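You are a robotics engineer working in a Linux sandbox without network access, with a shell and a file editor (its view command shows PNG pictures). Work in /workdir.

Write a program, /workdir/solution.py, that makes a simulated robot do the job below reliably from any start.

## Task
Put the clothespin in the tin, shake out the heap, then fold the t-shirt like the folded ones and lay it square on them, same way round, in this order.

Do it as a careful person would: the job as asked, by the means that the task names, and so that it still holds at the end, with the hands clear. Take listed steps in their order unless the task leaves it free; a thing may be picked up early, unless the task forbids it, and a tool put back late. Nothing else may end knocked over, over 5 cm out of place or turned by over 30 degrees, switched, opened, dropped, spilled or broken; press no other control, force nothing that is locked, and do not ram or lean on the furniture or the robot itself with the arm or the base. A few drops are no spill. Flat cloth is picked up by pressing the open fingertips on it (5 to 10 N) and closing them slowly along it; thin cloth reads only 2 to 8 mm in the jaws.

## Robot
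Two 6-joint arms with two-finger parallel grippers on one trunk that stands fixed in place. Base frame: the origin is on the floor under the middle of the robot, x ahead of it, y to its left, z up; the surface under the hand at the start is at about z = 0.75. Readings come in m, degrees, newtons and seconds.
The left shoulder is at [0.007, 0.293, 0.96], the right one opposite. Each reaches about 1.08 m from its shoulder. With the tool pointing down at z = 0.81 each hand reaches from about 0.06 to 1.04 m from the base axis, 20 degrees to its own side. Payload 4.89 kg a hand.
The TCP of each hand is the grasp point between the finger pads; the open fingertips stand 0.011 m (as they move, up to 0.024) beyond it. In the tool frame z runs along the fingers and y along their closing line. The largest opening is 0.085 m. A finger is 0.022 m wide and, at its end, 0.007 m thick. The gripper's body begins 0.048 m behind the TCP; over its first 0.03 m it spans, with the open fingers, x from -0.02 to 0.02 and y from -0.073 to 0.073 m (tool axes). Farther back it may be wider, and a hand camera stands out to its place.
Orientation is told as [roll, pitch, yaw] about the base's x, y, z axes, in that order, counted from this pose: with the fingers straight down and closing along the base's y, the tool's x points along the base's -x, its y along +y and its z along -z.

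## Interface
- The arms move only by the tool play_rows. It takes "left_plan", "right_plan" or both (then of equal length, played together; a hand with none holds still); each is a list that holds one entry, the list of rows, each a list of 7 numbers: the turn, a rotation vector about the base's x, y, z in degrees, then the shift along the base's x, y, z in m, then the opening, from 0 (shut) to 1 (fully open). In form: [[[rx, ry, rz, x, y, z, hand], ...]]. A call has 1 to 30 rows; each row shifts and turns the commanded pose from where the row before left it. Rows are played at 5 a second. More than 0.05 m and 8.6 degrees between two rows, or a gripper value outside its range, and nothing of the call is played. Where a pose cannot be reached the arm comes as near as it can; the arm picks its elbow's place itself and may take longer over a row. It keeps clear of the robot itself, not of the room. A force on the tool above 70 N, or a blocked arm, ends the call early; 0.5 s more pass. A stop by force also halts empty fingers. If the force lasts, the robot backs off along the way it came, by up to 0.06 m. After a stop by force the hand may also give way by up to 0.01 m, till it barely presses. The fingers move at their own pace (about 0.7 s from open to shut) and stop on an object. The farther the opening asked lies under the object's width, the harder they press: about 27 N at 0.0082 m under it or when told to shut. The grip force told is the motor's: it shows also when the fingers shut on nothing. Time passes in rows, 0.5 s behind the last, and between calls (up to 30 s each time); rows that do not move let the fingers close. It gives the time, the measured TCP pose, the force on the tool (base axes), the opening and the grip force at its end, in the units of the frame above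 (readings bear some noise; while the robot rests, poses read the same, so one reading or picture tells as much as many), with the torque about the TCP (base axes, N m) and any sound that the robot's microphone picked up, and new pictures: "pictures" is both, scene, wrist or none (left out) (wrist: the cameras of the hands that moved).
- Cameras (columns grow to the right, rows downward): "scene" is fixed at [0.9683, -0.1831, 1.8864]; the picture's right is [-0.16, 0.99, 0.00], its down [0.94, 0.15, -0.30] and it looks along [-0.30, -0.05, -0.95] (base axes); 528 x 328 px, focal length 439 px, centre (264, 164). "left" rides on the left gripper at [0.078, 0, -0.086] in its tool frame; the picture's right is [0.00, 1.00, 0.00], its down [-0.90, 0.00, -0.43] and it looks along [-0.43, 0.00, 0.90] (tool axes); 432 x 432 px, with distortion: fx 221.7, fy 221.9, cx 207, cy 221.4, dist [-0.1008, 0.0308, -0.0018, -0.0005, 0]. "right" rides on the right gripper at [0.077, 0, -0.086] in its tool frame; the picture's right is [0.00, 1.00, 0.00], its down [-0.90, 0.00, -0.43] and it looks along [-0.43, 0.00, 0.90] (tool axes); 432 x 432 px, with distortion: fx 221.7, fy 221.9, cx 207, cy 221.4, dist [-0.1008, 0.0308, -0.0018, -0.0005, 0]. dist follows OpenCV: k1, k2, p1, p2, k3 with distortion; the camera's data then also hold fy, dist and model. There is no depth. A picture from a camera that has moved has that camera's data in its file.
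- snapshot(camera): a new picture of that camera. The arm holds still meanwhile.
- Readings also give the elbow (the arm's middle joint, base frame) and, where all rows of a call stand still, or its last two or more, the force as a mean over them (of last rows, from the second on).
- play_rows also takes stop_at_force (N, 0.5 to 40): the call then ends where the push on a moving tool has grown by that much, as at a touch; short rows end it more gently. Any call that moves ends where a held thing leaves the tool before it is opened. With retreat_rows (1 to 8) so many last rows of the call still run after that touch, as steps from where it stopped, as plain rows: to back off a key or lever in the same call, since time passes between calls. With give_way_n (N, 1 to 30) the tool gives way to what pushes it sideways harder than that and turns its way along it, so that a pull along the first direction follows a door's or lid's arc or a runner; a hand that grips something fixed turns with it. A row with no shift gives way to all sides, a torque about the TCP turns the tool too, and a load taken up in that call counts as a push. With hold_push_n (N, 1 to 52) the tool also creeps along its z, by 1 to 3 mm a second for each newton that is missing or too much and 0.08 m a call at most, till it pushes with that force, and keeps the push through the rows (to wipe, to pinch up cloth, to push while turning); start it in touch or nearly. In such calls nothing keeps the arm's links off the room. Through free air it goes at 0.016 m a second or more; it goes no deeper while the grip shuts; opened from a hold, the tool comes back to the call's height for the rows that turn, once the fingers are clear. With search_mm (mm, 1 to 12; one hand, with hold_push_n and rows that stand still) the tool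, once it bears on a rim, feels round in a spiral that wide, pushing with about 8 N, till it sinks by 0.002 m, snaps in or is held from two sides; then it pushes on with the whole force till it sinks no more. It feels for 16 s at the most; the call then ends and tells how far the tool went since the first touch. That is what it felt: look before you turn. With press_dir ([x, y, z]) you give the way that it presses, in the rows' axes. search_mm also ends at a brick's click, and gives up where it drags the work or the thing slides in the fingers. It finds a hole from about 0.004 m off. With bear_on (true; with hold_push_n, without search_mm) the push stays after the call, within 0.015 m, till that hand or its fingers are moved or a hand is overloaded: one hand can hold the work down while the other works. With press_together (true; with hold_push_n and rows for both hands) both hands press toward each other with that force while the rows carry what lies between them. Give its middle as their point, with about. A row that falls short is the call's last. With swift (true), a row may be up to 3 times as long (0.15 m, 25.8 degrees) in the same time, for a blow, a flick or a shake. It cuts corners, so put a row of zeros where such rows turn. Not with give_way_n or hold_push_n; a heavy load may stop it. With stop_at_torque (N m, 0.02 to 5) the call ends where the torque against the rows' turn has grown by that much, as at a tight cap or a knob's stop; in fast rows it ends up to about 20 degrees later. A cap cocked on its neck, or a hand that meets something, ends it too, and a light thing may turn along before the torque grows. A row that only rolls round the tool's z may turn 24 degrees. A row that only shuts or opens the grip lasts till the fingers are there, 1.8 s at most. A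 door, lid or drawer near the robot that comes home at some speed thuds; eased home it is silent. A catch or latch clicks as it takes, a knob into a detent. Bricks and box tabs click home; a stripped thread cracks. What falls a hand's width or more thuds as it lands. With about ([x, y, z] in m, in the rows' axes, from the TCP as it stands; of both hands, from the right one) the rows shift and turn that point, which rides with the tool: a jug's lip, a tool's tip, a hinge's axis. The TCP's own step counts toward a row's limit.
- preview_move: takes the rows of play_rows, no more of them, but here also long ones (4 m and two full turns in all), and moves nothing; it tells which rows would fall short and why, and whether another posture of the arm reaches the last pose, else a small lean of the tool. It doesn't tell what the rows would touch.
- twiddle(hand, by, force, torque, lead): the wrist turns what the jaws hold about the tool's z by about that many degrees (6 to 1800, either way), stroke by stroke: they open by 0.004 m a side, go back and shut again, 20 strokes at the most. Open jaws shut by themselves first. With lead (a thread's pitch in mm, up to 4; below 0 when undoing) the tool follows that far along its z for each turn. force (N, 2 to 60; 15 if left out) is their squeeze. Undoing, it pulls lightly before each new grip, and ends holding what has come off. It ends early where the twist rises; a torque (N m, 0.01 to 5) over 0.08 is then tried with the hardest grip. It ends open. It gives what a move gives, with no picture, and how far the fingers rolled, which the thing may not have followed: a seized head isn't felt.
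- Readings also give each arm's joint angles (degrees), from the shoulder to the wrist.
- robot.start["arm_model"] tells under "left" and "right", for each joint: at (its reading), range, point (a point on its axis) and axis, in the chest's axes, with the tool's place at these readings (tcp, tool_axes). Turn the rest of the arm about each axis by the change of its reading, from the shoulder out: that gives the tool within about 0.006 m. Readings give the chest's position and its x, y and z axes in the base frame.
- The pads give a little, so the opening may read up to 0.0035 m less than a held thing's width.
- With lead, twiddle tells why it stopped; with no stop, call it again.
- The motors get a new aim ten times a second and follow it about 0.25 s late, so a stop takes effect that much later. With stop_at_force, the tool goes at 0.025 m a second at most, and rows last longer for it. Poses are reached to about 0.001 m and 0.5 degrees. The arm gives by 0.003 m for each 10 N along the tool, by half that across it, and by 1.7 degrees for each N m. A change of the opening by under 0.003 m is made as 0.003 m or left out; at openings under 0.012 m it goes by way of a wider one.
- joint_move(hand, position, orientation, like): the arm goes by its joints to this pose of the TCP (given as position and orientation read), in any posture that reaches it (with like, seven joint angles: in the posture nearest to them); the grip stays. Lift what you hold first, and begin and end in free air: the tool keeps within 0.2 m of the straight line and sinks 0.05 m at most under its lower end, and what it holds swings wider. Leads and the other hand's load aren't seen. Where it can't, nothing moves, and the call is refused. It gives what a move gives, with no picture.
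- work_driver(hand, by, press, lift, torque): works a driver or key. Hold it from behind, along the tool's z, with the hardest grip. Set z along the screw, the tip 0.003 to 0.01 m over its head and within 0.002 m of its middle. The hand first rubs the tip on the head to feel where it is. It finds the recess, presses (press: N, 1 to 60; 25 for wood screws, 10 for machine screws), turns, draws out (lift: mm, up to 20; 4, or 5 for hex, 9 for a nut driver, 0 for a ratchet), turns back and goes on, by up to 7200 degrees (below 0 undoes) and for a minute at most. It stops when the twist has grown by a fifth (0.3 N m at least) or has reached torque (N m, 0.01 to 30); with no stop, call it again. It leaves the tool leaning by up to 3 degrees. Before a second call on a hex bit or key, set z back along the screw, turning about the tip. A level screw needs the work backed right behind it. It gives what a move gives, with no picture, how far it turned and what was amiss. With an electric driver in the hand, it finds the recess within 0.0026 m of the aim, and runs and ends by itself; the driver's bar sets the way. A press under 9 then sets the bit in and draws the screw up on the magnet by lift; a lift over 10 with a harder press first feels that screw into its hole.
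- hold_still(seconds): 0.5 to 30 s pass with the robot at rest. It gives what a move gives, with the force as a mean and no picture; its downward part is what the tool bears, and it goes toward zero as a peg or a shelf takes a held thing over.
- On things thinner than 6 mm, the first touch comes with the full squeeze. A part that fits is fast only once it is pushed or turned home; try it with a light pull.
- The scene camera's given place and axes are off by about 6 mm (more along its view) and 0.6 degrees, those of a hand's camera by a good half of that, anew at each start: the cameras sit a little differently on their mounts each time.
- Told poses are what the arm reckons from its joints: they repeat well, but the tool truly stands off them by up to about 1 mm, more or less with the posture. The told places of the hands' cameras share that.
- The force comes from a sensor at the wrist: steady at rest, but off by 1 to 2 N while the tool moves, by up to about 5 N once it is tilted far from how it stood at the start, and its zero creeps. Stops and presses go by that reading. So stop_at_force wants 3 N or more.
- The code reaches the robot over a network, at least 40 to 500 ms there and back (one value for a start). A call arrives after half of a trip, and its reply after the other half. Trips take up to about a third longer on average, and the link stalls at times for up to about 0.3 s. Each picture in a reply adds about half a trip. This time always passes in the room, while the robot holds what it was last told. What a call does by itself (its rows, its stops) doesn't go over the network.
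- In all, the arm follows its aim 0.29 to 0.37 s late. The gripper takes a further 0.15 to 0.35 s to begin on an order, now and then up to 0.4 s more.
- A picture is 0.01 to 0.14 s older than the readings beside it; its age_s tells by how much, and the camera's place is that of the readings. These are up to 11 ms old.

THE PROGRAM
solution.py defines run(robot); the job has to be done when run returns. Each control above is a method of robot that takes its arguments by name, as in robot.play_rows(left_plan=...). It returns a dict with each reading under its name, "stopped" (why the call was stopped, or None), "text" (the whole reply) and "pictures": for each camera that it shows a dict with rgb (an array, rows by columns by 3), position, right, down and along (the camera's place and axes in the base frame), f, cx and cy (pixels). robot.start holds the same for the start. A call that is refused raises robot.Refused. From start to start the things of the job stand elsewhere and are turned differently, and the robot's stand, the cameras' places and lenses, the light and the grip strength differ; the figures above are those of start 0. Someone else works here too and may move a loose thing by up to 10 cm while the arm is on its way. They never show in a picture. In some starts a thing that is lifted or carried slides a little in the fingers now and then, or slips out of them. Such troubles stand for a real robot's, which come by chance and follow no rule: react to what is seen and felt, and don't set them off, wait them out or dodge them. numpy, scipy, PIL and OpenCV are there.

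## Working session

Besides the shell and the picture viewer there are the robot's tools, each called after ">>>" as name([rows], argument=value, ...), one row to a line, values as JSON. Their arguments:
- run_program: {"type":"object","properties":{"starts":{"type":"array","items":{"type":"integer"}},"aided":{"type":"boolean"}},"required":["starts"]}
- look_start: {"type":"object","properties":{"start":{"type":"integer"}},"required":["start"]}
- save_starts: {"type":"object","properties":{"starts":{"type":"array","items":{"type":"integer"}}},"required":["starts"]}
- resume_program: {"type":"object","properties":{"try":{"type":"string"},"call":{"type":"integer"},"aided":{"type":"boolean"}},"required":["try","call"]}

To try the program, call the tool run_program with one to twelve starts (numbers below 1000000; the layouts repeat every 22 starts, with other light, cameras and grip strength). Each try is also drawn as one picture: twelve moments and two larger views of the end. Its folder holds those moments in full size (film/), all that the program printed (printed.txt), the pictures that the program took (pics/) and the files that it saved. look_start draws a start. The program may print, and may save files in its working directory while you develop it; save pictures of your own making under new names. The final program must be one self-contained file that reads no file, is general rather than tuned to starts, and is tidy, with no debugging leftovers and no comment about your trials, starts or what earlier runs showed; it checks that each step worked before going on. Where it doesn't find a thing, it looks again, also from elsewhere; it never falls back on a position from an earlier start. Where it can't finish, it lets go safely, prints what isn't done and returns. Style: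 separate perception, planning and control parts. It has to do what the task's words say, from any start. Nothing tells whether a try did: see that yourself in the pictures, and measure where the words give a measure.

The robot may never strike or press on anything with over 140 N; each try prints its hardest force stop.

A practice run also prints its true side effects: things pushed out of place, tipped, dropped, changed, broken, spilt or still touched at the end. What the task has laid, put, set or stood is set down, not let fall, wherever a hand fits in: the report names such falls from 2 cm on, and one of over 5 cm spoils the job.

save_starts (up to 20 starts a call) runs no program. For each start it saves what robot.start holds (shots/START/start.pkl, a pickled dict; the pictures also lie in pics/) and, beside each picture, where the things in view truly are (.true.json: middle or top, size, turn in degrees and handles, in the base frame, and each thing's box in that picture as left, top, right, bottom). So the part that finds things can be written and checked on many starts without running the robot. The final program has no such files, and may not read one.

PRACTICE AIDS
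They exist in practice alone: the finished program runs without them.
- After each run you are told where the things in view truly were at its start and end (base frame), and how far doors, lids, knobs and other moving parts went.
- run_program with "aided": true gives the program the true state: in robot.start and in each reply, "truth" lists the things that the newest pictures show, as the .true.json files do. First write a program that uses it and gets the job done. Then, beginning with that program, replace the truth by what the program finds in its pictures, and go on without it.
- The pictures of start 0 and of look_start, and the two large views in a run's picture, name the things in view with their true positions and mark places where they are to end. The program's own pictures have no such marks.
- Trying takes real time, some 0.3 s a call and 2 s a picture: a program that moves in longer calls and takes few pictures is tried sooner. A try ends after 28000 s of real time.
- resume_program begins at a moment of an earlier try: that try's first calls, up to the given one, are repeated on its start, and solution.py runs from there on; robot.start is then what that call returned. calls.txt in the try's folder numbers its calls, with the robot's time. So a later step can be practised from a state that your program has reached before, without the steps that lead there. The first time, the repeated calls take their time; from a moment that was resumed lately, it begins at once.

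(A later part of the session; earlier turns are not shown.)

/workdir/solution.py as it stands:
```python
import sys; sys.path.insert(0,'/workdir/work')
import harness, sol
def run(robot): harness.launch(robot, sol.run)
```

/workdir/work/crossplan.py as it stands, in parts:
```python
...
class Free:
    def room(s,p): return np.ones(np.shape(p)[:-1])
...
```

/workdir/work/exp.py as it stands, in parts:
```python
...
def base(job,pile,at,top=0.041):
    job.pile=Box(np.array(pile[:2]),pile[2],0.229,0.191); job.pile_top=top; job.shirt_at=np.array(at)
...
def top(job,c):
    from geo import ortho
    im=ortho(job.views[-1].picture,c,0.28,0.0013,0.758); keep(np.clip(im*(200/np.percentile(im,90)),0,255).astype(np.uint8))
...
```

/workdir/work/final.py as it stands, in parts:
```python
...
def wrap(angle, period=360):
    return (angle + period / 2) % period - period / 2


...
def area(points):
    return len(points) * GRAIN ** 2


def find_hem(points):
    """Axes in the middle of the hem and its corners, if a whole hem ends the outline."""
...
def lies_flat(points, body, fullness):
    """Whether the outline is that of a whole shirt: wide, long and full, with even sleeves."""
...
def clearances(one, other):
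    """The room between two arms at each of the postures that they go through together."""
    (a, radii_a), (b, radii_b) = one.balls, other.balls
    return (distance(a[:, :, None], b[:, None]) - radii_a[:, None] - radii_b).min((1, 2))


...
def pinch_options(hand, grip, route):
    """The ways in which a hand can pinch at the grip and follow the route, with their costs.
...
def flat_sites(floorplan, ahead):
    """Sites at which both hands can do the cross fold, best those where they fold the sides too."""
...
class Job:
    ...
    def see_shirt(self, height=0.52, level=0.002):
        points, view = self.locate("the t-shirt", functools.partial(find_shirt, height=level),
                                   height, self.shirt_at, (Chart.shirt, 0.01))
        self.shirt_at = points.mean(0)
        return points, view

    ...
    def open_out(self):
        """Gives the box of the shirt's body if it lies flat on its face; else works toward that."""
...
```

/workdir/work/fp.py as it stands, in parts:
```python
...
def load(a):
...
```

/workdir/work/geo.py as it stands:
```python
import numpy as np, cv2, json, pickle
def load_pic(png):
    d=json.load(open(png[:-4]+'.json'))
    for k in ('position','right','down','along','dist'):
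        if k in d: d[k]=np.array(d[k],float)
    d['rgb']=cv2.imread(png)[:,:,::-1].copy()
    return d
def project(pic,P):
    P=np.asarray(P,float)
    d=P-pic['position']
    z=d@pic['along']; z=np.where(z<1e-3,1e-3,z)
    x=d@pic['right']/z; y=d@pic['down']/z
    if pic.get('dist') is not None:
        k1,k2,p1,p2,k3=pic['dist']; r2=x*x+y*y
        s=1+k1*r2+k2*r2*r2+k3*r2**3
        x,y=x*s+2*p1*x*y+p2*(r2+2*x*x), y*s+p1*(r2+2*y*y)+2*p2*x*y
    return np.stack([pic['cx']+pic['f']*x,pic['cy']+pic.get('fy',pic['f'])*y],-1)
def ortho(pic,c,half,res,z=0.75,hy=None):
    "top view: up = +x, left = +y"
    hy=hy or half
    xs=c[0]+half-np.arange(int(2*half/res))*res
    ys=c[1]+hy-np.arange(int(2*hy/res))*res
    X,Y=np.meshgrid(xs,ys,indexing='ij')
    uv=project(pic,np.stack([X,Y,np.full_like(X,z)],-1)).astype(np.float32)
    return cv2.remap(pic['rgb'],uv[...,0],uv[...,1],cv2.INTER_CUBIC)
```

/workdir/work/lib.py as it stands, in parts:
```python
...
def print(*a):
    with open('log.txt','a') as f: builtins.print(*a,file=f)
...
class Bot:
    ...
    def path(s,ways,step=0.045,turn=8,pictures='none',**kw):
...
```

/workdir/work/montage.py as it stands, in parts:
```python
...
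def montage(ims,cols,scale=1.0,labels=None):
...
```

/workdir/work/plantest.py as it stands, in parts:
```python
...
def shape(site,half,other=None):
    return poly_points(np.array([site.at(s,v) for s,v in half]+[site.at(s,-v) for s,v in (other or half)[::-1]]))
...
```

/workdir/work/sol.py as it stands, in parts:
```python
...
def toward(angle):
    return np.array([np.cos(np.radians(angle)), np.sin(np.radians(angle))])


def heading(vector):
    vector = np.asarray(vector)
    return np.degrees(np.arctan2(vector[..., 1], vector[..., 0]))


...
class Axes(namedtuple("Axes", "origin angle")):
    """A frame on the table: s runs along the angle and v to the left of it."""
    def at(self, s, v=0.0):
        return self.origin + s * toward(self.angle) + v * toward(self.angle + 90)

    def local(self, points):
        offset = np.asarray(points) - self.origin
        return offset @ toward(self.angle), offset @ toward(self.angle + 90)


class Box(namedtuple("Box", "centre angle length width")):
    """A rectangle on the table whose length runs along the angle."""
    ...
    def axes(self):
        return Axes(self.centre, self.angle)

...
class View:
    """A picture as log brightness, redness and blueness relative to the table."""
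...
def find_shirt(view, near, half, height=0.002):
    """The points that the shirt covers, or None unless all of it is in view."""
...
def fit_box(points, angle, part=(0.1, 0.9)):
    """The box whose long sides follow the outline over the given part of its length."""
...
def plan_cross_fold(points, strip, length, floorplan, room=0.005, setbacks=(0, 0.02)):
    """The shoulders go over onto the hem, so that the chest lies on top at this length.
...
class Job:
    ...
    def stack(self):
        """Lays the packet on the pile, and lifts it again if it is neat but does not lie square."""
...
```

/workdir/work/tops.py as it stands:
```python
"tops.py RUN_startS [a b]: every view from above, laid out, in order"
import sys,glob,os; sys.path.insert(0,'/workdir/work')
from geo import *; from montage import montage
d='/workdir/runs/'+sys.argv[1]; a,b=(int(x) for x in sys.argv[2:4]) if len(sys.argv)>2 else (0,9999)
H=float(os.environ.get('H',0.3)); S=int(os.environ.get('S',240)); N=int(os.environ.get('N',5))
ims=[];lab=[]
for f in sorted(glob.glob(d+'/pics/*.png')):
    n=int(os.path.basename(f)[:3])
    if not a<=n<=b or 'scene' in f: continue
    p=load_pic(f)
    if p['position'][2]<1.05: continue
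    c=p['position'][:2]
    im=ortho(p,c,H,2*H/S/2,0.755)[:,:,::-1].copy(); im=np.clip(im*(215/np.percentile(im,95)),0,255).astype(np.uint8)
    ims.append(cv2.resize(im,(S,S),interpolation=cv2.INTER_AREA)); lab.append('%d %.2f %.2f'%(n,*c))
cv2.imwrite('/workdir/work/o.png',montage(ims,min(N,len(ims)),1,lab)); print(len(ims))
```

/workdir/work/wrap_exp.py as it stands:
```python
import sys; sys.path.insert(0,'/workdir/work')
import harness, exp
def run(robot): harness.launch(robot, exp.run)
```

```bash
cd /workdir; cat > work/t375.py <<'E'
import sys,glob; sys.path.insert(0,'/workdir/work')
from geo import *; import fp, sol
from sol import *
f,vs,c,p,pc=fp.load('072_start375')
d='/workdir/runs/072_start375'
lines=open(d+'/log.txt').read().split('\n')
snaps=[i for i,l in enumerate(lines) if 'snapshot' in l and l.startswith('#')]
fs=[x for x in sorted(glob.glob(d+'/pics/*.png')) if '/000_' not in x][-len(snaps):]
k=[j for j,s in enumerate(snaps) if lines[s].startswith('#141 ')][0]
pic=load_pic(fs[k]); v=View(pic,0.085)
pts=find_shirt(v,np.array([0.757,-0.376]),0.42,0.008); strip=fit_box(pts,23.9); print(strip)
o=sol.clear_of_things
def cl(g,fl):
    r=o(g,fl); print(np.round(g.point,3),g.turns,'->',np.round(r.point,3),r.turns); return r
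sol.clear_of_things=cl
print(len(list(plan_cross_fold(pts,strip,0.235,f))))
im=ortho(pic,strip.centre,0.4,0.00125,0.752)[:,:,::-1].copy()
g=np.stack(np.meshgrid(strip.centre[0]+np.arange(-0.4,0.4,0.00125),strip.centre[1]+np.arange(-0.4,0.4,0.00125),indexing='ij'),-1)
r=f.room(g)[::-1,::-1]
m=np.dstack([np.clip(r/0.04*255,0,255).astype(np.uint8)]*3)
cv2.imwrite('/workdir/work/o.png',np.hstack([im,cv2.resize(m,im.shape[1::-1])]))
E
python3 work/t375.py
```

```text
Box(centre=array([ 0.75625832, -0.37635514]), angle=np.float64(22.583810634957405), length=np.float64(0.4190967346049143), width=np.float64(0.18357674651631262))
[ 0.905 -0.252] [ 0 15 30 45 60] -> [ 0.905 -0.252] [ 0 15 30 45 60]
[ 0.946 -0.359] [  0 -15 -30 -45 -60] -> [ 0.946 -0.359] [  0 -15 -30 -45 -60]
[ 0.905 -0.252] [ 0 15 30 45 60] -> [ 0.905 -0.252] [ 0 15 30 45 60]
[ 0.928 -0.367] [-45 -60] -> [ 0.928 -0.367] [-45 -60]
[ 0.887 -0.26 ] [45 60] -> [ 0.887 -0.26 ] [45 60]
[ 0.946 -0.359] [  0 -15 -30 -45 -60] -> [ 0.946 -0.359] [  0 -15 -30 -45 -60]
[ 0.887 -0.26 ] [45 60] -> [ 0.887 -0.26 ] [45 60]
[ 0.928 -0.367] [-45 -60] -> [ 0.928 -0.367] [-45 -60]
0
```

View /workdir/work/o.png

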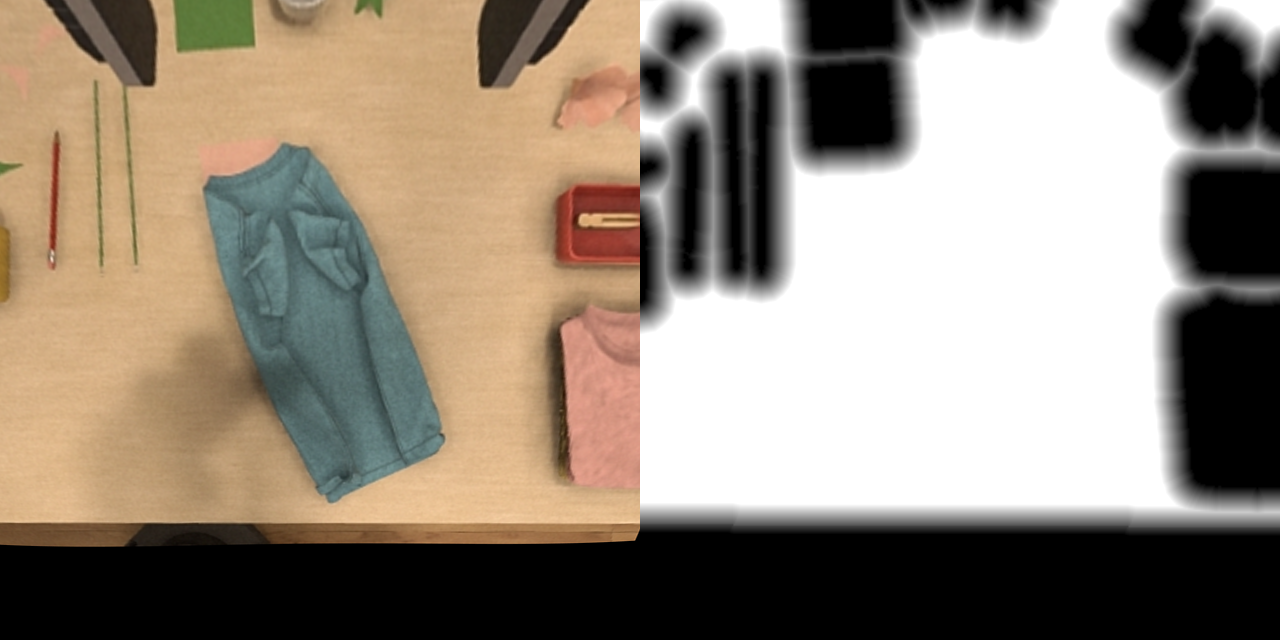

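```bash
cd /workdir; cat >> work/t375.py <<'E'
op=sol.plan_pinches
def pp(tasks,orders=None,count=8,room=0.005):
    for order in itertools.permutations(SIDE,2):
        opts=[list(pinch_options(h,*t)) for h,t in zip(order,tasks)]
        print(order,[len(o) for o in opts])
        if all(opts):
            res=[(clearances(a[2],b[2]).min(),i,j,a,b) for i,a in enumerate(opts[0]) for j,b in enumerate(opts[1])]
            res.sort(key=lambda r:-r[0])
            for c,i,j,a,b in res[:3]: print('   c%.3f'%c,i,j,'at',clearances(a[2],b[2]).argmin(),[( round(wrap(m[1].shut[3]-m[1].grip.heading)),np.round(m[1].shut[4:6]),round(m[0],1)) for m in(a,b)])
    return iter(())
sol.plan_pinches=pp; sol.clear_of_things=o
list(plan_cross_fold(pts,strip,0.235,f))
E
python3 work/t375.py | tail -40
```

```text
Box(centre=array([ 0.75625832, -0.37635514]), angle=np.float64(22.583810634957405), length=np.float64(0.4190967346049143), width=np.float64(0.18357674651631262))
[ 0.905 -0.252] [ 0 15 30 45 60] -> [ 0.905 -0.252] [ 0 15 30 45 60]
[ 0.946 -0.359] [  0 -15 -30 -45 -60] -> [ 0.946 -0.359] [  0 -15 -30 -45 -60]
[ 0.905 -0.252] [ 0 15 30 45 60] -> [ 0.905 -0.252] [ 0 15 30 45 60]
[ 0.928 -0.367] [-45 -60] -> [ 0.928 -0.367] [-45 -60]
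[ 0.887 -0.26 ] [45 60] -> [ 0.887 -0.26 ] [45 60]
[ 0.946 -0.359] [  0 -15 -30 -45 -60] -> [ 0.946 -0.359] [  0 -15 -30 -45 -60]
[ 0.887 -0.26 ] [45 60] -> [ 0.887 -0.26 ] [45 60]
[ 0.928 -0.367] [-45 -60] -> [ 0.928 -0.367] [-45 -60]
0
('left', 'right') [0, 133]
('right', 'left') [169, 0]
('left', 'right') [0, 40]
('right', 'left') [169, 0]
('left', 'right') [0, 133]
('right', 'left') [54, 0]
('left', 'right') [0, 40]
('right', 'left') [54, 0]
```

```bash
cd /workdir; sed -n 70,95p runs/072_start375/log.txt | cut -c1-250; cat work/sites2.py; ls -d runs/0{5,6,7}*_start* | awk -F_start '{print $0, $2%22}' | awk '$2==1{print $1}'
```

```text
  * area 0.086364 hem Axes(origin=array([ 0.61 , -0.466]), angle=10)
  * body Box(centre=array([ 0.729, -0.444]), angle=np.float64(10.304847347859525), length=np.float64(0.2618882825252015), width=np.float64(0.3166271992276417)) 1.041522033359044 False
#65 preview w21.2 every row is in reach
#66 preview w0.5 every row is in reach
#67 preview w0.4 every row is in reach
#68 112.8 w3 n9 travel<pinch<open_out L [0.59, -0.326, 0.854] [1, 10, 100] F[-0.5, 0.0, -0.3] o0.0463 R [0.642, -0.599, 0.853] [0, 0, 100] F[0.1, 0.2, 0.4] o0.0463 
#69 snapshot {'camera': 'left'} view<pinch<open_out
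#70 snapshot {'camera': 'right'} view<pinch<open_out
#71 114.6 w7 n4 pinch<open_out L [0.591, -0.326, 0.775] [0, 10, 100] F[-0.8, -0.1, 4.9] o0.0468 R [0.644, -0.599, 0.772] [0, 0, 100] F[-0.4, 0.6, 5.7] o0.0463 
#72 116.9 w28 n3 draw<pinch<open_out L [0.613, -0.322, 0.778] [0, 10, 100] F[-1.3, -0.1, 3.7] o0.0041 R [0.667, -0.595, 0.776] [0, 0, 100] F[-0.2, -0.3, 4.5] o0.0036 
#73 121.2 w50 n16 draw<hang_and_lay<open_out L [0.768, -0.21, 1.227] [-18, 37, 109] F[-1.6, 1.2, -0.9] o0.0041 R [0.881, -0.45, 1.232] [-14, 7, 114] F[-0.2, -0.3, 0.4] o0.0031 
#74 123.2 w17 n3 pull_taut<hang_and_lay<open_out L [0.758, -0.188, 1.228] [-18, 37, 109] F[-0.9, -1.0, -0.2] o0.0041 R [0.892, -0.472, 1.232] [-14, 7, 114] F[-0.9, 1.5, 0.4] o0.0031 STOP stopped in row 1 (left hand): the force on the tool changed by 
      > stopped in row 1 (left hand): the force on the tool changed by as much as was asked; the commanded pose now lies on the row's line, as far along as the tool got
#75 124.2 w9 n1 draw<pull_taut<hang_and_lay L [0.762, -0.196, 1.228] [-18, 37, 109] F[-1.3, 1.4, -0.4] o0.0036 R [0.887, -0.464, 1.232] [-14, 7, 114] F[-0.2, -0.5, 0.1] o0.0031 
#76 126.9 w29 n8 shake<hang_and_lay<open_out L [0.762, -0.196, 1.228] [-18, 37, 109] F[-2.0, 0.4, -1.0] o0.0041 R [0.886, -0.463, 1.232] [-16, 8, 114] F[-0.2, -0.5, 0.0] o0.0031 
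#77 131.7 w47 n20 draw<hang_and_lay<open_out L [0.519, -0.322, 0.786] [-23, 10, 113] F[-0.5, 0.9, 0.5] o0.0036 R [0.639, -0.582, 0.785] [-25, 0, 115] F[0.1, -1.0, 0.8] o0.0031 
#78 133.6 w12 n6 draw<hang_and_lay<open_out L [0.508, -0.326, 0.884] [-23, 12, 112] F[-1.2, 1.3, 0.4] o0.0329 R [0.613, -0.596, 0.885] [-25, 0, 115] F[-0.2, -0.7, 0.5] o0.0331 
#79 preview w0.4 every row is in reach
#80 136.2 w3 n9 travel<look<look L [0.52, 0.3, 1.061] [0, -1, 0] F[-0.6, 0.0, -0.1] o0.0852 R [0.729, -0.415, 1.175] [0, 7, 0] F[0.6, 0.3, -0.1] o0.0852 
#81 snapshot {'camera': 'right'} view<look<look<locate
#82 preview w0.2 every row is in reach
#83 137.6 w1 n2 travel<look<look L [0.52, 0.3, 1.06] [1, 0, 0] F[-0.1, -0.2, 0.2] o0.0852 R [0.71, -0.418, 1.276] [0, 5, 0] F[0.4, 0.3, -0.4] o0.0852 
#84 snapshot {'camera': 'right'} view<look<look<locate
  * area 0.135963 hem Axes(origin=array([ 0.569, -0.46 ]), angle=26)
  * body Box(centre=array([ 0.754, -0.376]), angle=np.float64(23.87529303157175), length=np.float64(0.4170019553401092), width=np.float64(0.3186251946980744)) 1.0232989615181753 False
#85 preview w0.3 every row is in reach
import sys,glob,re,time,pickle,os; sys.path.insert(0,'/workdir/work')
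import numpy as np, sol, old, itertools
from fp import load
RUNS='068_start330 063_start309 063_start310 068_start333 068_start334 063_start313 053_start270 068_start337 041_start184 068_start339 068_start340 068_start341 068_start342 053_start277 068_start344 049_start235 049_start236 063_start325 063_start326 049_start239 068_start350 063_start328 063_start329'.split()
def one(a):
    try: f,vs,c,p,pc=load(a)
    except Exception as e: return a+' '+repr(e)
    out=[]
    for m in (old,sol):
        t=time.time(); ss=list(itertools.islice(m.flat_sites(f,180 if int(a[9:])%22==4 else 0),1))
        out.append(('%s %d'%(np.round(ss[0].origin,3),ss[0].angle) if ss else 'NONE')+' %.0fs'%(time.time()-t))
    return 'L%d '%(int(a[9:])%22)+' | '.join(out)
if __name__=='__main__':
    from multiprocessing import Pool
    for r in Pool(2).imap(one,RUNS): print(r,flush=True)
runs/053_start265
runs/054_start287
runs/063_start309
runs/072_start375
```

```bash
cd /workdir; cat > work/landing.py <<'E'
import sys,glob,re; sys.path.insert(0,'/workdir/work')
import numpy as np
from sol import *
R=[]
for f in sorted(sum((glob.glob('/workdir/runs/%s*/log.txt'%a) for a in sys.argv[1:]),[])):
    L=open(f).read().split('\n')
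    i=[k for k,l in enumerate(L) if l.startswith('  * strip')]
    if not i: continue
    i=i[0]; d=[k for k,l in enumerate(L[:i]) if 'draw<hang_and_lay' in l]
    if len(d)<2: continue
    l=L[d[-2]]; P=[np.array(eval(x)) for x in re.findall(r' [LR] (\[.*?\])',l)]
    m=re.search(r'centre=array\((\[.*?\])\), angle=np.float64\((.*?)\), length=np.float64\((.*?)\), width=np.float64\((.*?)\)',L[i])
    c,a,ln,w=[eval(x) for x in m.groups()]
    ang=heading(P[0]-P[1])-90
    if abs(wrap(ang-a))>90: ang+=180
    mid=(P[0]+P[1])[:2]/2+0.024*np.sin(np.radians(25))*toward(ang)
    site=Axes(mid-0.03*toward(ang),ang)
    s,v=site.local(Box(np.array(c),a,ln,w).axes.at(ln/2))
    R.append((s,v,wrap(a-ang))); print(f.split('/')[-2],'L%2d'%(int(f.split('/')[-2][9:])%22),np.round(site.origin,3),round(ang),'top s %.3f v %.3f  turn %.1f'%R[-1])
print(np.mean(R,0),np.std(R,0))
E
python3 work/landing.py 053 054 063 068 072
```

```text
053_start264 L 0 [ 0.585 -0.288] 20 top s 0.427 v -0.007  turn -1.3
053_start265 L 1 [ 0.556 -0.457] 30 top s 0.424 v 0.007  turn 0.8
053_start266 L 2 [ 0.536 -0.112] 5 top s 0.431 v -0.005  turn -0.8
053_start267 L 3 [ 0.265 -0.056] 11 top s 0.423 v -0.014  turn -1.5
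053_start270 L 6 [ 0.435 -0.223] 5 top s 0.428 v -0.003  turn 0.0
053_start277 L13 [ 0.487 -0.169] 5 top s 0.433 v -0.015  turn -2.6
053_start278 L14 [ 0.345 -0.133] 6 top s 0.422 v -0.015  turn -1.1
054_start264 L 0 [ 0.585 -0.296] 20 top s 0.422 v 0.002  turn -1.9
054_start267 L 3 [ 0.258 -0.065] 11 top s 0.424 v -0.018  turn -1.6
054_start273 L 9 [0.42  0.214] 24 top s 0.421 v 0.016  turn 2.3
054_start290 L 4 [0.698 0.106] 170 top s 0.426 v 0.002  turn 1.8
054_start297 L11 [ 0.633 -0.155] 10 top s 0.427 v -0.000  turn -0.6
054_start307 L21 [ 0.422 -0.134] 0 top s 0.419 v 0.010  turn 1.9
063_start308 L 0 [ 0.568 -0.258] 10 top s 0.423 v -0.011  turn -0.6
063_start309 L 1 [ 0.543 -0.471] 25 top s 0.423 v -0.006  turn -0.5
063_start310 L 2 [ 0.526 -0.148] 10 top s 0.429 v -0.029  turn -4.3
063_start313 L 5 [0.377 0.009] 5 top s 0.431 v -0.003  turn 0.4
063_start325 L17 [ 0.504 -0.147] 20 top s 0.426 v 0.004  turn 0.6
063_start326 L18 [ 0.525 -0.018] 0 top s 0.423 v -0.005  turn -1.4
063_start328 L20 [0.376 0.299] 18 top s 0.421 v 0.031  turn 3.4
063_start329 L21 [ 0.422 -0.118] -5 top s 0.418 v -0.010  turn -2.3
068_start330 L 0 [ 0.575 -0.296] 15 top s 0.424 v -0.002  turn 0.7
068_start333 L 3 [ 0.247 -0.042] 6 top s 0.428 v -0.028  turn -2.8
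068_start334 L 4 [0.697 0.095] 170 top s 0.416 v 0.016  turn 1.7
068_start337 L 7 [ 0.435 -0.152] 5 top s 0.423 v -0.005  turn -1.3
068_start339 L 9 [0.423 0.216] 24 top s 0.420 v 0.032  turn 3.8
068_start340 L10 [ 0.574 -0.201] 10 top s 0.423 v 0.003  turn 0.0
068_start341 L11 [ 0.631 -0.152] 10 top s 0.425 v -0.018  turn -2.0
068_start342 L12 [ 0.395 -0.217] 11 top s 0.426 v -0.003  turn -0.4
068_start344 L14 [ 0.34  -0.158] 11 top s 0.418 v -0.011  turn -1.5
068_start350 L20 [0.398 0.301] 13 top s 0.421 v 0.023  turn 2.2
068_start355 L 3 [ 0.266 -0.088] 20 top s 0.421 v 0.004  turn -0.6
068_start356 L 4 [0.697 0.107] 170 top s 0.414 v -0.009  turn -1.0
072_start358 L 6 [ 0.441 -0.26 ] 10 top s 0.423 v 0.007  turn 1.2
072_start360 L 8 [ 0.441 -0.173] 10 top s 0.424 v -0.006  turn -1.0
072_start361 L 9 [0.414 0.216] 24 top s 0.422 v 0.021  turn 2.7
072_start363 L11 [ 0.634 -0.151] 10 top s 0.415 v 0.006  turn 1.3
072_start364 L12 [ 0.395 -0.217] 10 top s 0.428 v -0.007  turn -1.1
072_start365 L13 [ 0.479 -0.171] 5 top s 0.425 v 0.002  turn -0.3
072_start366 L14 [ 0.341 -0.156] 11 top s 0.419 v -0.004  turn 2.3
072_start368 L16 [ 0.523 -0.019] 5 top s 0.428 v 0.003  turn -0.1
072_start371 L19 [ 0.427 -0.046] 5 top s 0.432 v -0.002  turn 0.1
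072_start372 L20 [0.399 0.303] 13 top s 0.422 v 0.018  turn 1.5
072_start374 L 0 [ 0.583 -0.306] 20 top s 0.422 v -0.009  turn -2.7
072_start375 L 1 [ 0.561 -0.46 ] 25 top s 0.423 v -0.013  turn -2.0
[ 0.42345523 -0.00113007 -0.18396821] [0.00426028 0.01328585 1.76396635]
```

```bash
cd /workdir; H=0.42 S=330 N=4 python3 work/tops.py 072_start375 0 140; sed -n 50,69p runs/072_start375/log.txt | cut -c1-220
```

```text
19
#47 snapshot {'camera': 'right'} view<look<look<locate
  * area 0.028458 hem None
#48 preview w1.6 every row is in reach
#49 preview w0.4 every row is in reach
#50 preview w0.5 every row is in reach
#51 50.1 w6 n9 travel<pinch<open_out L [0.752, -0.008, 0.854] [0, -10, -79] F[-1.5, -0.1, -0.3] o0.0521 R [0.564, -0.128, 0.853] [0, 0, -58] F[0.4, -0.6, 0.3] o0.0521 
#52 snapshot {'camera': 'left'} view<pinch<open_out
#53 snapshot {'camera': 'right'} view<pinch<open_out
#54 51.9 w14 n4 pinch<open_out L [0.753, -0.008, 0.776] [0, -10, -79] F[-1.5, -1.2, 3.6] o0.0523 R [0.565, -0.126, 0.774] [0, 0, -58] F[0.2, -0.4, 5.2] o0.0523 
#55 54.0 w32 n3 draw<pinch<open_out L [0.727, -0.012, 0.779] [0, -10, -79] F[1.4, -0.5, 5.8] o0.0019 R [0.587, -0.113, 0.778] [0, 0, -58] F[-0.5, -1.1, 4.8] o0.0072 
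#56 58.7 w66 n19 draw<hang_and_lay<open_out L [0.602, -0.3, 1.201] [-24, -13, 8] F[-1.6, 0.0, -1.1] o0.0019 R [0.627, -0.52, 1.203] [0, 0, 5] F[0.2, -0.3, 0.3] o0.0067 
#57 63.9 w65 n4 pull_taut<hang_and_lay<open_out L [0.593, -0.196, 1.201] [-24, -13, 8] F[-1.6, -1.8, 0.1] o0.0019 R [0.636, -0.623, 1.204] [0, 0, 5] F[0.0, 2.6, 0.2] o0.0067 STOP stopped in row 3 (right hand): the force 
      > stopped in row 3 (right hand): the force on the tool changed by as much as was asked; the commanded pose now lies on the row's line, as far along as the tool got
#58 64.8 w11 n1 draw<pull_taut<hang_and_lay L [0.594, -0.206, 1.201] [-24, -13, 8] F[-1.7, -0.3, -1.2] o0.0019 R [0.635, -0.614, 1.203] [0, 0, 5] F[0.3, 0.6, -0.5] o0.0067 
#59 69.2 w66 n17 shake<hang_and_lay<open_out L [0.593, -0.206, 1.201] [-24, -14, 8] F[-1.6, -0.7, -0.1] o0.0019 R [0.635, -0.613, 1.203] [0, 0, 5] F[0.6, 0.8, -0.5] o0.0067 
#60 74.0 w75 n16 draw<hang_and_lay<open_out L [0.815, -0.192, 0.794] [-11, -11, 6] F[-1.2, -0.7, -0.2] o0.0019 R [0.854, -0.594, 0.794] [0, 0, 5] F[-0.5, 0.4, 0.1] o0.0067 
#61 76.9 w23 n6 draw<hang_and_lay<open_out L [0.824, -0.19, 0.89] [-14, -14, 7] F[-1.0, 1.0, 0.3] o0.0389 R [0.884, -0.593, 0.892] [0, 0, 5] F[0.2, 0.1, -0.3] o0.0389 
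#62 preview w1.2 every row is in reach
#63 79.6 w4 n9 travel<look<look L [0.52, 0.299, 1.059] [0, 0, 0] F[-0.5, -0.1, 0.9] o0.0852 R [0.749, -0.408, 1.174] [0, 7, 0] F[0.5, 0.2, -0.3] o0.0852 
#64 snapshot {'camera': 'right'} view<look<look<locate
```

View /workdir/work/o.png

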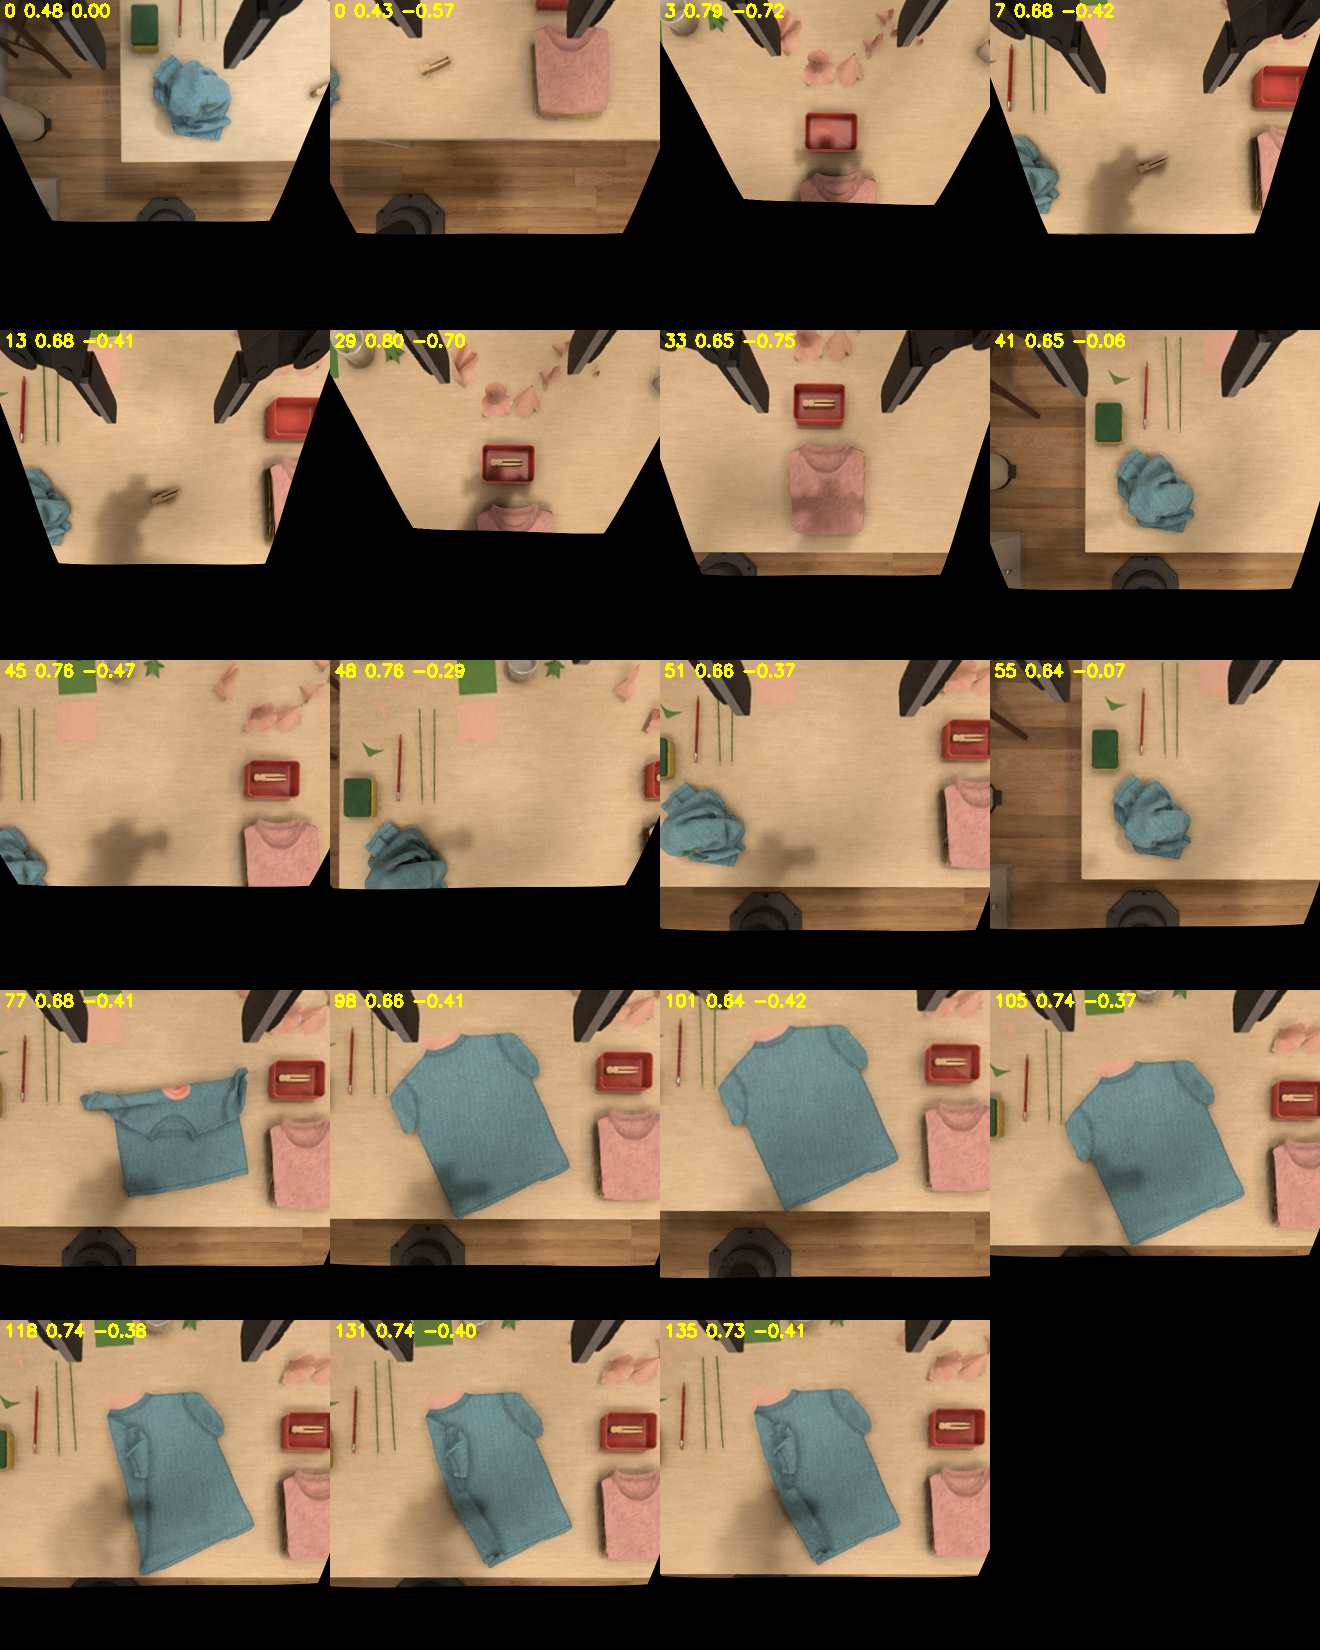

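```bash
cd /workdir; cat > work/paper.py <<'E'
"paper.py x y H runs: fixed-centre view of the pictures around the last hang"
import sys,glob,os,re; sys.path.insert(0,'/workdir/work')
from geo import *; from montage import montage
c=np.array([float(sys.argv[1]),float(sys.argv[2])]); H=float(sys.argv[3]); S=300
ims=[];lab=[]
for a in sys.argv[4:]:
    d=glob.glob('/workdir/runs/'+a+'*')[0]; lines=open(d+'/log.txt').read().split('\n')
    snaps=[i for i,l in enumerate(lines) if 'snapshot' in l and l.startswith('#')]
    fs=[f for f in sorted(glob.glob(d+'/pics/*.png')) if '/000_' not in f][-len(snaps):]
    ks=[[j for j,s in enumerate(snaps) if 'survey' in lines[s]][-2]]
    for key in ('  * body','  * strip','  * packet'):
        i=[i for i,l in enumerate(lines) if l.startswith(key)]
        if key=='  * body':
            b=[k for k,l in enumerate(lines) if l.startswith('  * bulge')]; i=[k for k in i if b and k<b[0]][-1:]
        ks.append(max(j for j,s in enumerate(snaps) if s<i[0]) if i else ks[-1])
    for k in ks:
        im=ortho(load_pic(fs[k]),c,H,H/S,0.752)[:,:,::-1].copy(); im=np.clip(im*(215/np.percentile(im,95)),0,255).astype(np.uint8)
        im=cv2.resize(im,(S,S),interpolation=cv2.INTER_AREA); cv2.drawMarker(im,(S//2,S//2),(255,0,0)); ims.append(im); lab.append(a)
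cv2.imwrite('/workdir/work/o.png',montage(ims,4,1,lab))
E
python3 work/paper.py 0.9 -0.3 0.3 053_start265 054_start287 063_start309 072_start375; ls -d runs/*_start* | awk -F_start '{print $0, $2%22}' | awk '$2==1{print $1}'
```

```text
runs/033_start111
runs/036_start133
runs/040_start1
runs/041_start177
runs/053_start265
runs/054_start287
runs/063_start309
runs/072_start375Traceback (most recent call last):
  File "/workdir/work/paper.py", line 10, in <module>
    ks=[[j for j,s in enumerate(snaps) if 'survey' in lines[s]][-2]]
        ~~~~~~~~~~~~~~~~~~~~~~~~~~~~~~~~~~~~~~~~~~~~~~~~~~~~~~~^^^^
IndexError: list index out of range
```

View /workdir/work/o.png

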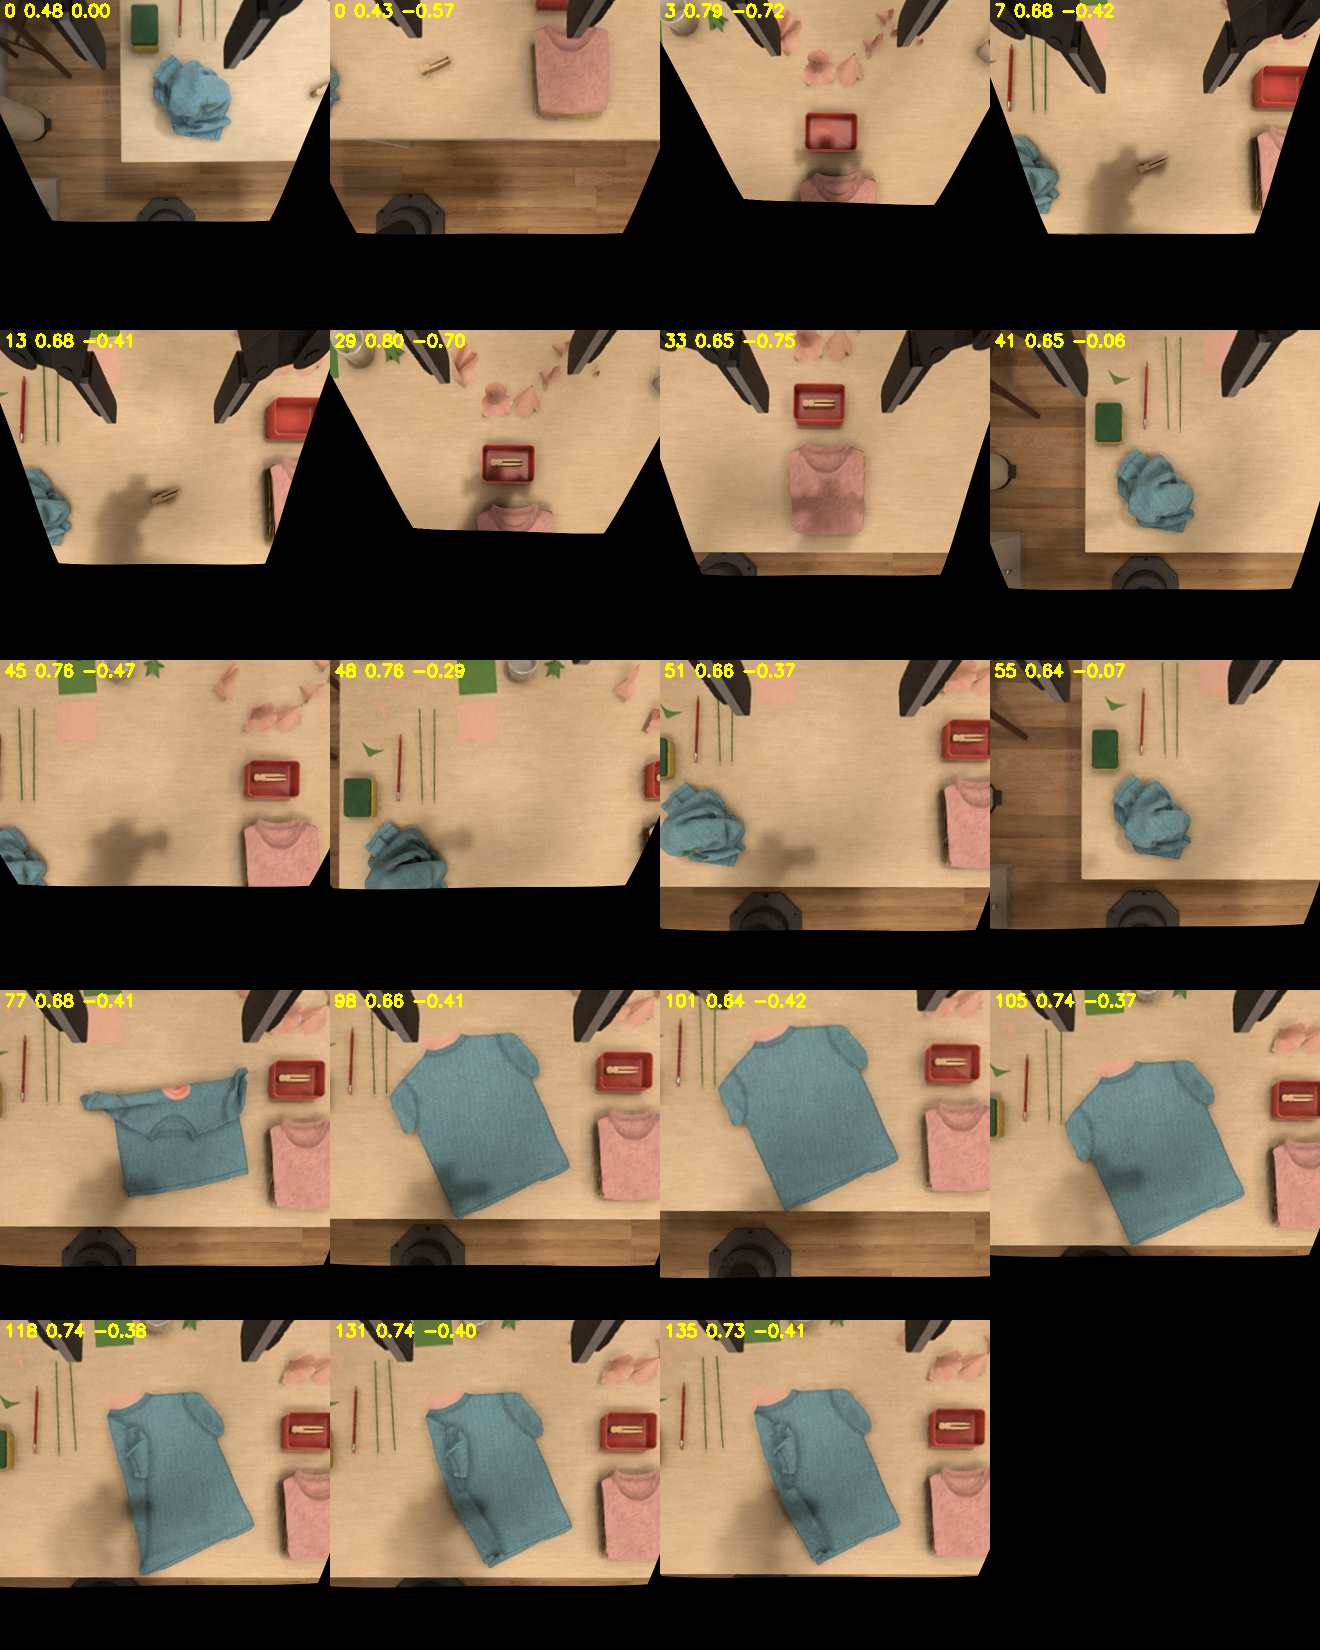

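```bash
cd /workdir; sed -i "s/^    ks=\[\[j for j,s in enumerate(snaps) if 'survey' in lines\[s\]\]\[-2\]\]/    ks=[j for j,s in enumerate(snaps) if 'survey' in lines[s]][-2:-1] or [0]/" work/paper.py; python3 work/paper.py 0.9 -0.3 0.3 053_start265 063_start309 072_start375 && echo ok
```

```text
ok
```

View /workdir/work/o.png

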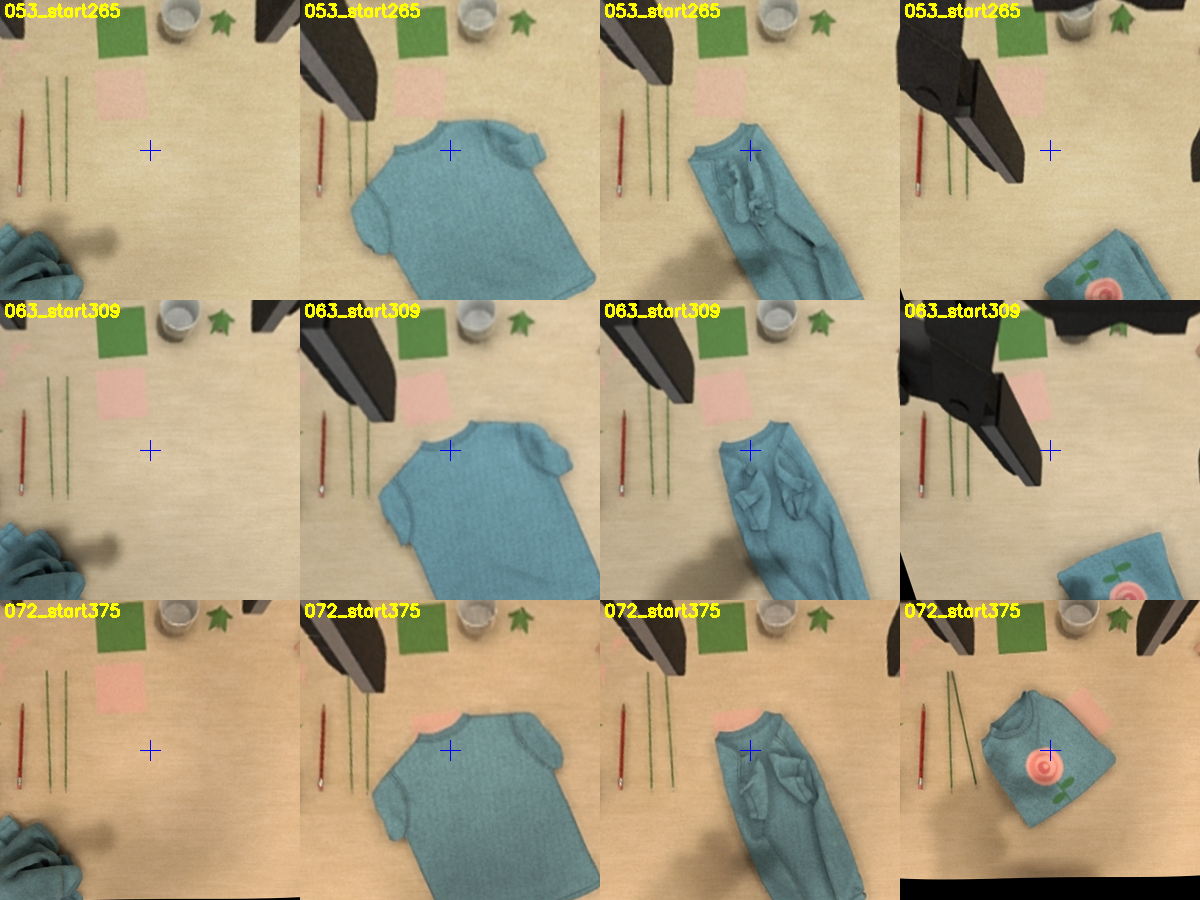

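```bash
cd /workdir; cat > work/sweep.py <<'E'
import sys,glob,re,time,pickle,os; sys.path.insert(0,'/workdir/work')
import numpy as np, sol, itertools
from fp import load
RUNS='072_start374 072_start375 063_start309 063_start310 068_start333 068_start355 068_start334 063_start313 072_start358 068_start337 072_start360 072_start361 068_start340 072_start363 072_start364 072_start365 072_start366 049_start235 072_start368 063_start325 063_start326 072_start371 072_start372 063_start329'.split()
def get(a):
    p='/workdir/work/fp_%s.pkl'%a
    if not os.path.exists(p): pickle.dump(load(a)[0],open(p,'wb'))
    return pickle.load(open(p,'rb'))
def one(a):
    try: f=get(a)
    except Exception as e: return a+' '+repr(e)
    t=time.time(); s=next(sol.flat_sites(f,180 if int(a[9:])%22==4 else 0)); t=time.time()-t
    free=[]
    for v in (-0.14,-0.07,0,0.07,0.14):
        ss=np.arange(0.38,0.6,0.005); r=f.room(s.at(ss[:,None],v)); free.append(ss[np.argmax(r<=0)] if (r<=0).any() else 0.6)
    return 'L%2d %s %s %3d  first thing at s='%(int(a[9:])%22,a,np.round(s.origin,3),s.angle)+' '.join('%.3f'%x for x in free)+' %.0fs'%t
if __name__=='__main__':
    from multiprocessing import Pool
    for r in Pool(2).imap(one,sys.argv[1:] or RUNS): print(r,flush=True)
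E
time python3 work/sweep.py
```

```text
L 0 072_start374 [ 0.583 -0.307]  20  first thing at s=0.600 0.600 0.495 0.490 0.560 6s
L 1 072_start375 [ 0.561 -0.463]  25  first thing at s=0.595 0.565 0.460 0.600 0.485 37s
L 1 063_start309 [ 0.544 -0.474]  25  first thing at s=0.595 0.580 0.470 0.600 0.505 34s
L 2 063_start310 [ 0.526 -0.148]  10  first thing at s=0.600 0.600 0.600 0.490 0.475 5s
L 3 068_start333 [ 0.252 -0.067]  10  first thing at s=0.600 0.590 0.600 0.600 0.450 3s
L 3 068_start355 [ 0.253 -0.065]  10  first thing at s=0.600 0.595 0.600 0.585 0.455 5s
L 4 068_start334 [0.696 0.095] 170  first thing at s=0.540 0.570 0.515 0.500 0.525 3s
L 5 063_start313 [ 0.385 -0.024]  10  first thing at s=0.600 0.600 0.600 0.595 0.465 5s
L 6 072_start358 [ 0.441 -0.26 ]  10  first thing at s=0.600 0.595 0.600 0.585 0.460 3s
L 7 068_start337 [ 0.435 -0.152]   5  first thing at s=0.600 0.600 0.600 0.600 0.460 3s
L 8 072_start360 [ 0.441 -0.174]  10  first thing at s=0.600 0.600 0.600 0.600 0.465 3s
L 9 072_start361 [0.411 0.215]  25  first thing at s=0.600 0.600 0.590 0.485 0.600 12s
L10 068_start340 [ 0.575 -0.201]  10  first thing at s=0.600 0.600 0.600 0.525 0.485 4s
L11 072_start363 [ 0.633 -0.159]  10  first thing at s=0.600 0.600 0.600 0.590 0.475 6s
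L12 072_start364 [ 0.394 -0.217]  10  first thing at s=0.600 0.600 0.600 0.600 0.465 4s
L13 072_start365 [ 0.478 -0.171]   5  first thing at s=0.600 0.600 0.600 0.600 0.465 4s
L14 072_start366 [ 0.337 -0.157]  10  first thing at s=0.600 0.600 0.600 0.590 0.470 5s
L15 049_start235 [ 0.473 -0.026]  -5  first thing at s=0.600 0.600 0.600 0.600 0.445 3s
L16 072_start368 [ 0.524 -0.02 ]   5  first thing at s=0.600 0.600 0.600 0.600 0.465 3s
L17 063_start325 [ 0.505 -0.146]  20  first thing at s=0.575 0.600 0.600 0.470 0.490 4s
L18 063_start326 [ 0.525 -0.019]   0  first thing at s=0.600 0.600 0.600 0.600 0.450 5s
L19 072_start371 [ 0.443 -0.071]  10  first thing at s=0.600 0.600 0.600 0.600 0.460 5s
L20 072_start372 [0.37  0.294]  20  first thing at s=0.560 0.595 0.600 0.460 0.480 89s
L21 063_start329 [ 0.422 -0.119]  -5  first thing at s=0.600 0.600 0.600 0.600 0.440 4s
real	2m57.038s
user	4m26.036s
sys	0m2.218s
```

```bash
cd /workdir; cat >> work/exp.py <<'E'
def hang375(job,far=None,prof=None):
    import pickle
    base(job,(0.661,-0.755,1.9),(0.73,-0.44)); job.floorplan=pickle.load(open('/workdir/work/fp_072_start375.pkl','rb')); job.hangs=['ends']
    o=sol.hem_profile; sol.hem_profile=lambda f: prof or o(far)
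    sol.flat_sites=lambda f,a: iter([Axes(np.array([0.561,-0.463]),25)])
    job.open_out(); points,_=job.see_shirt(); top(job,np.array([0.8,-0.36]))
    found=find_hem(points); body=fit_box(points,25,(0.08,0.52)); sol.print('area',area(points),body,area(points)/body.length/body.width,lies_flat(points,body,0.98))
E
cat > work/queue.txt <<'E'
hang375(job,0.44)
hang375(job,0.41)
hang375(job,0.38)
E
cp work/wrap_exp.py solution.py; sed -n 60,66p runs/072_start375/calls.txt | cut -c1-120; grep -n snapshot runs/072_start375/calls.txt | cut -c1-100 | sed -n 10,20p
```

```text
60 74.0 s play_rows
61 76.9 s play_rows
62 77.0 s preview_move
63 79.6 s play_rows
64 79.8 s snapshot
65 109.9 s preview_move
66 110.0 s preview_move
41:41 42.7 s snapshot
44:44 44.2 s snapshot
47:47 46.5 s snapshot
52:52 50.2 s snapshot
53:53 50.3 s snapshot
64:64 79.8 s snapshot
69:69 112.9 s snapshot
70:70 113.0 s snapshot
81:81 136.3 s snapshot
84:84 137.6 s snapshot
87:87 139.1 s snapshot
```

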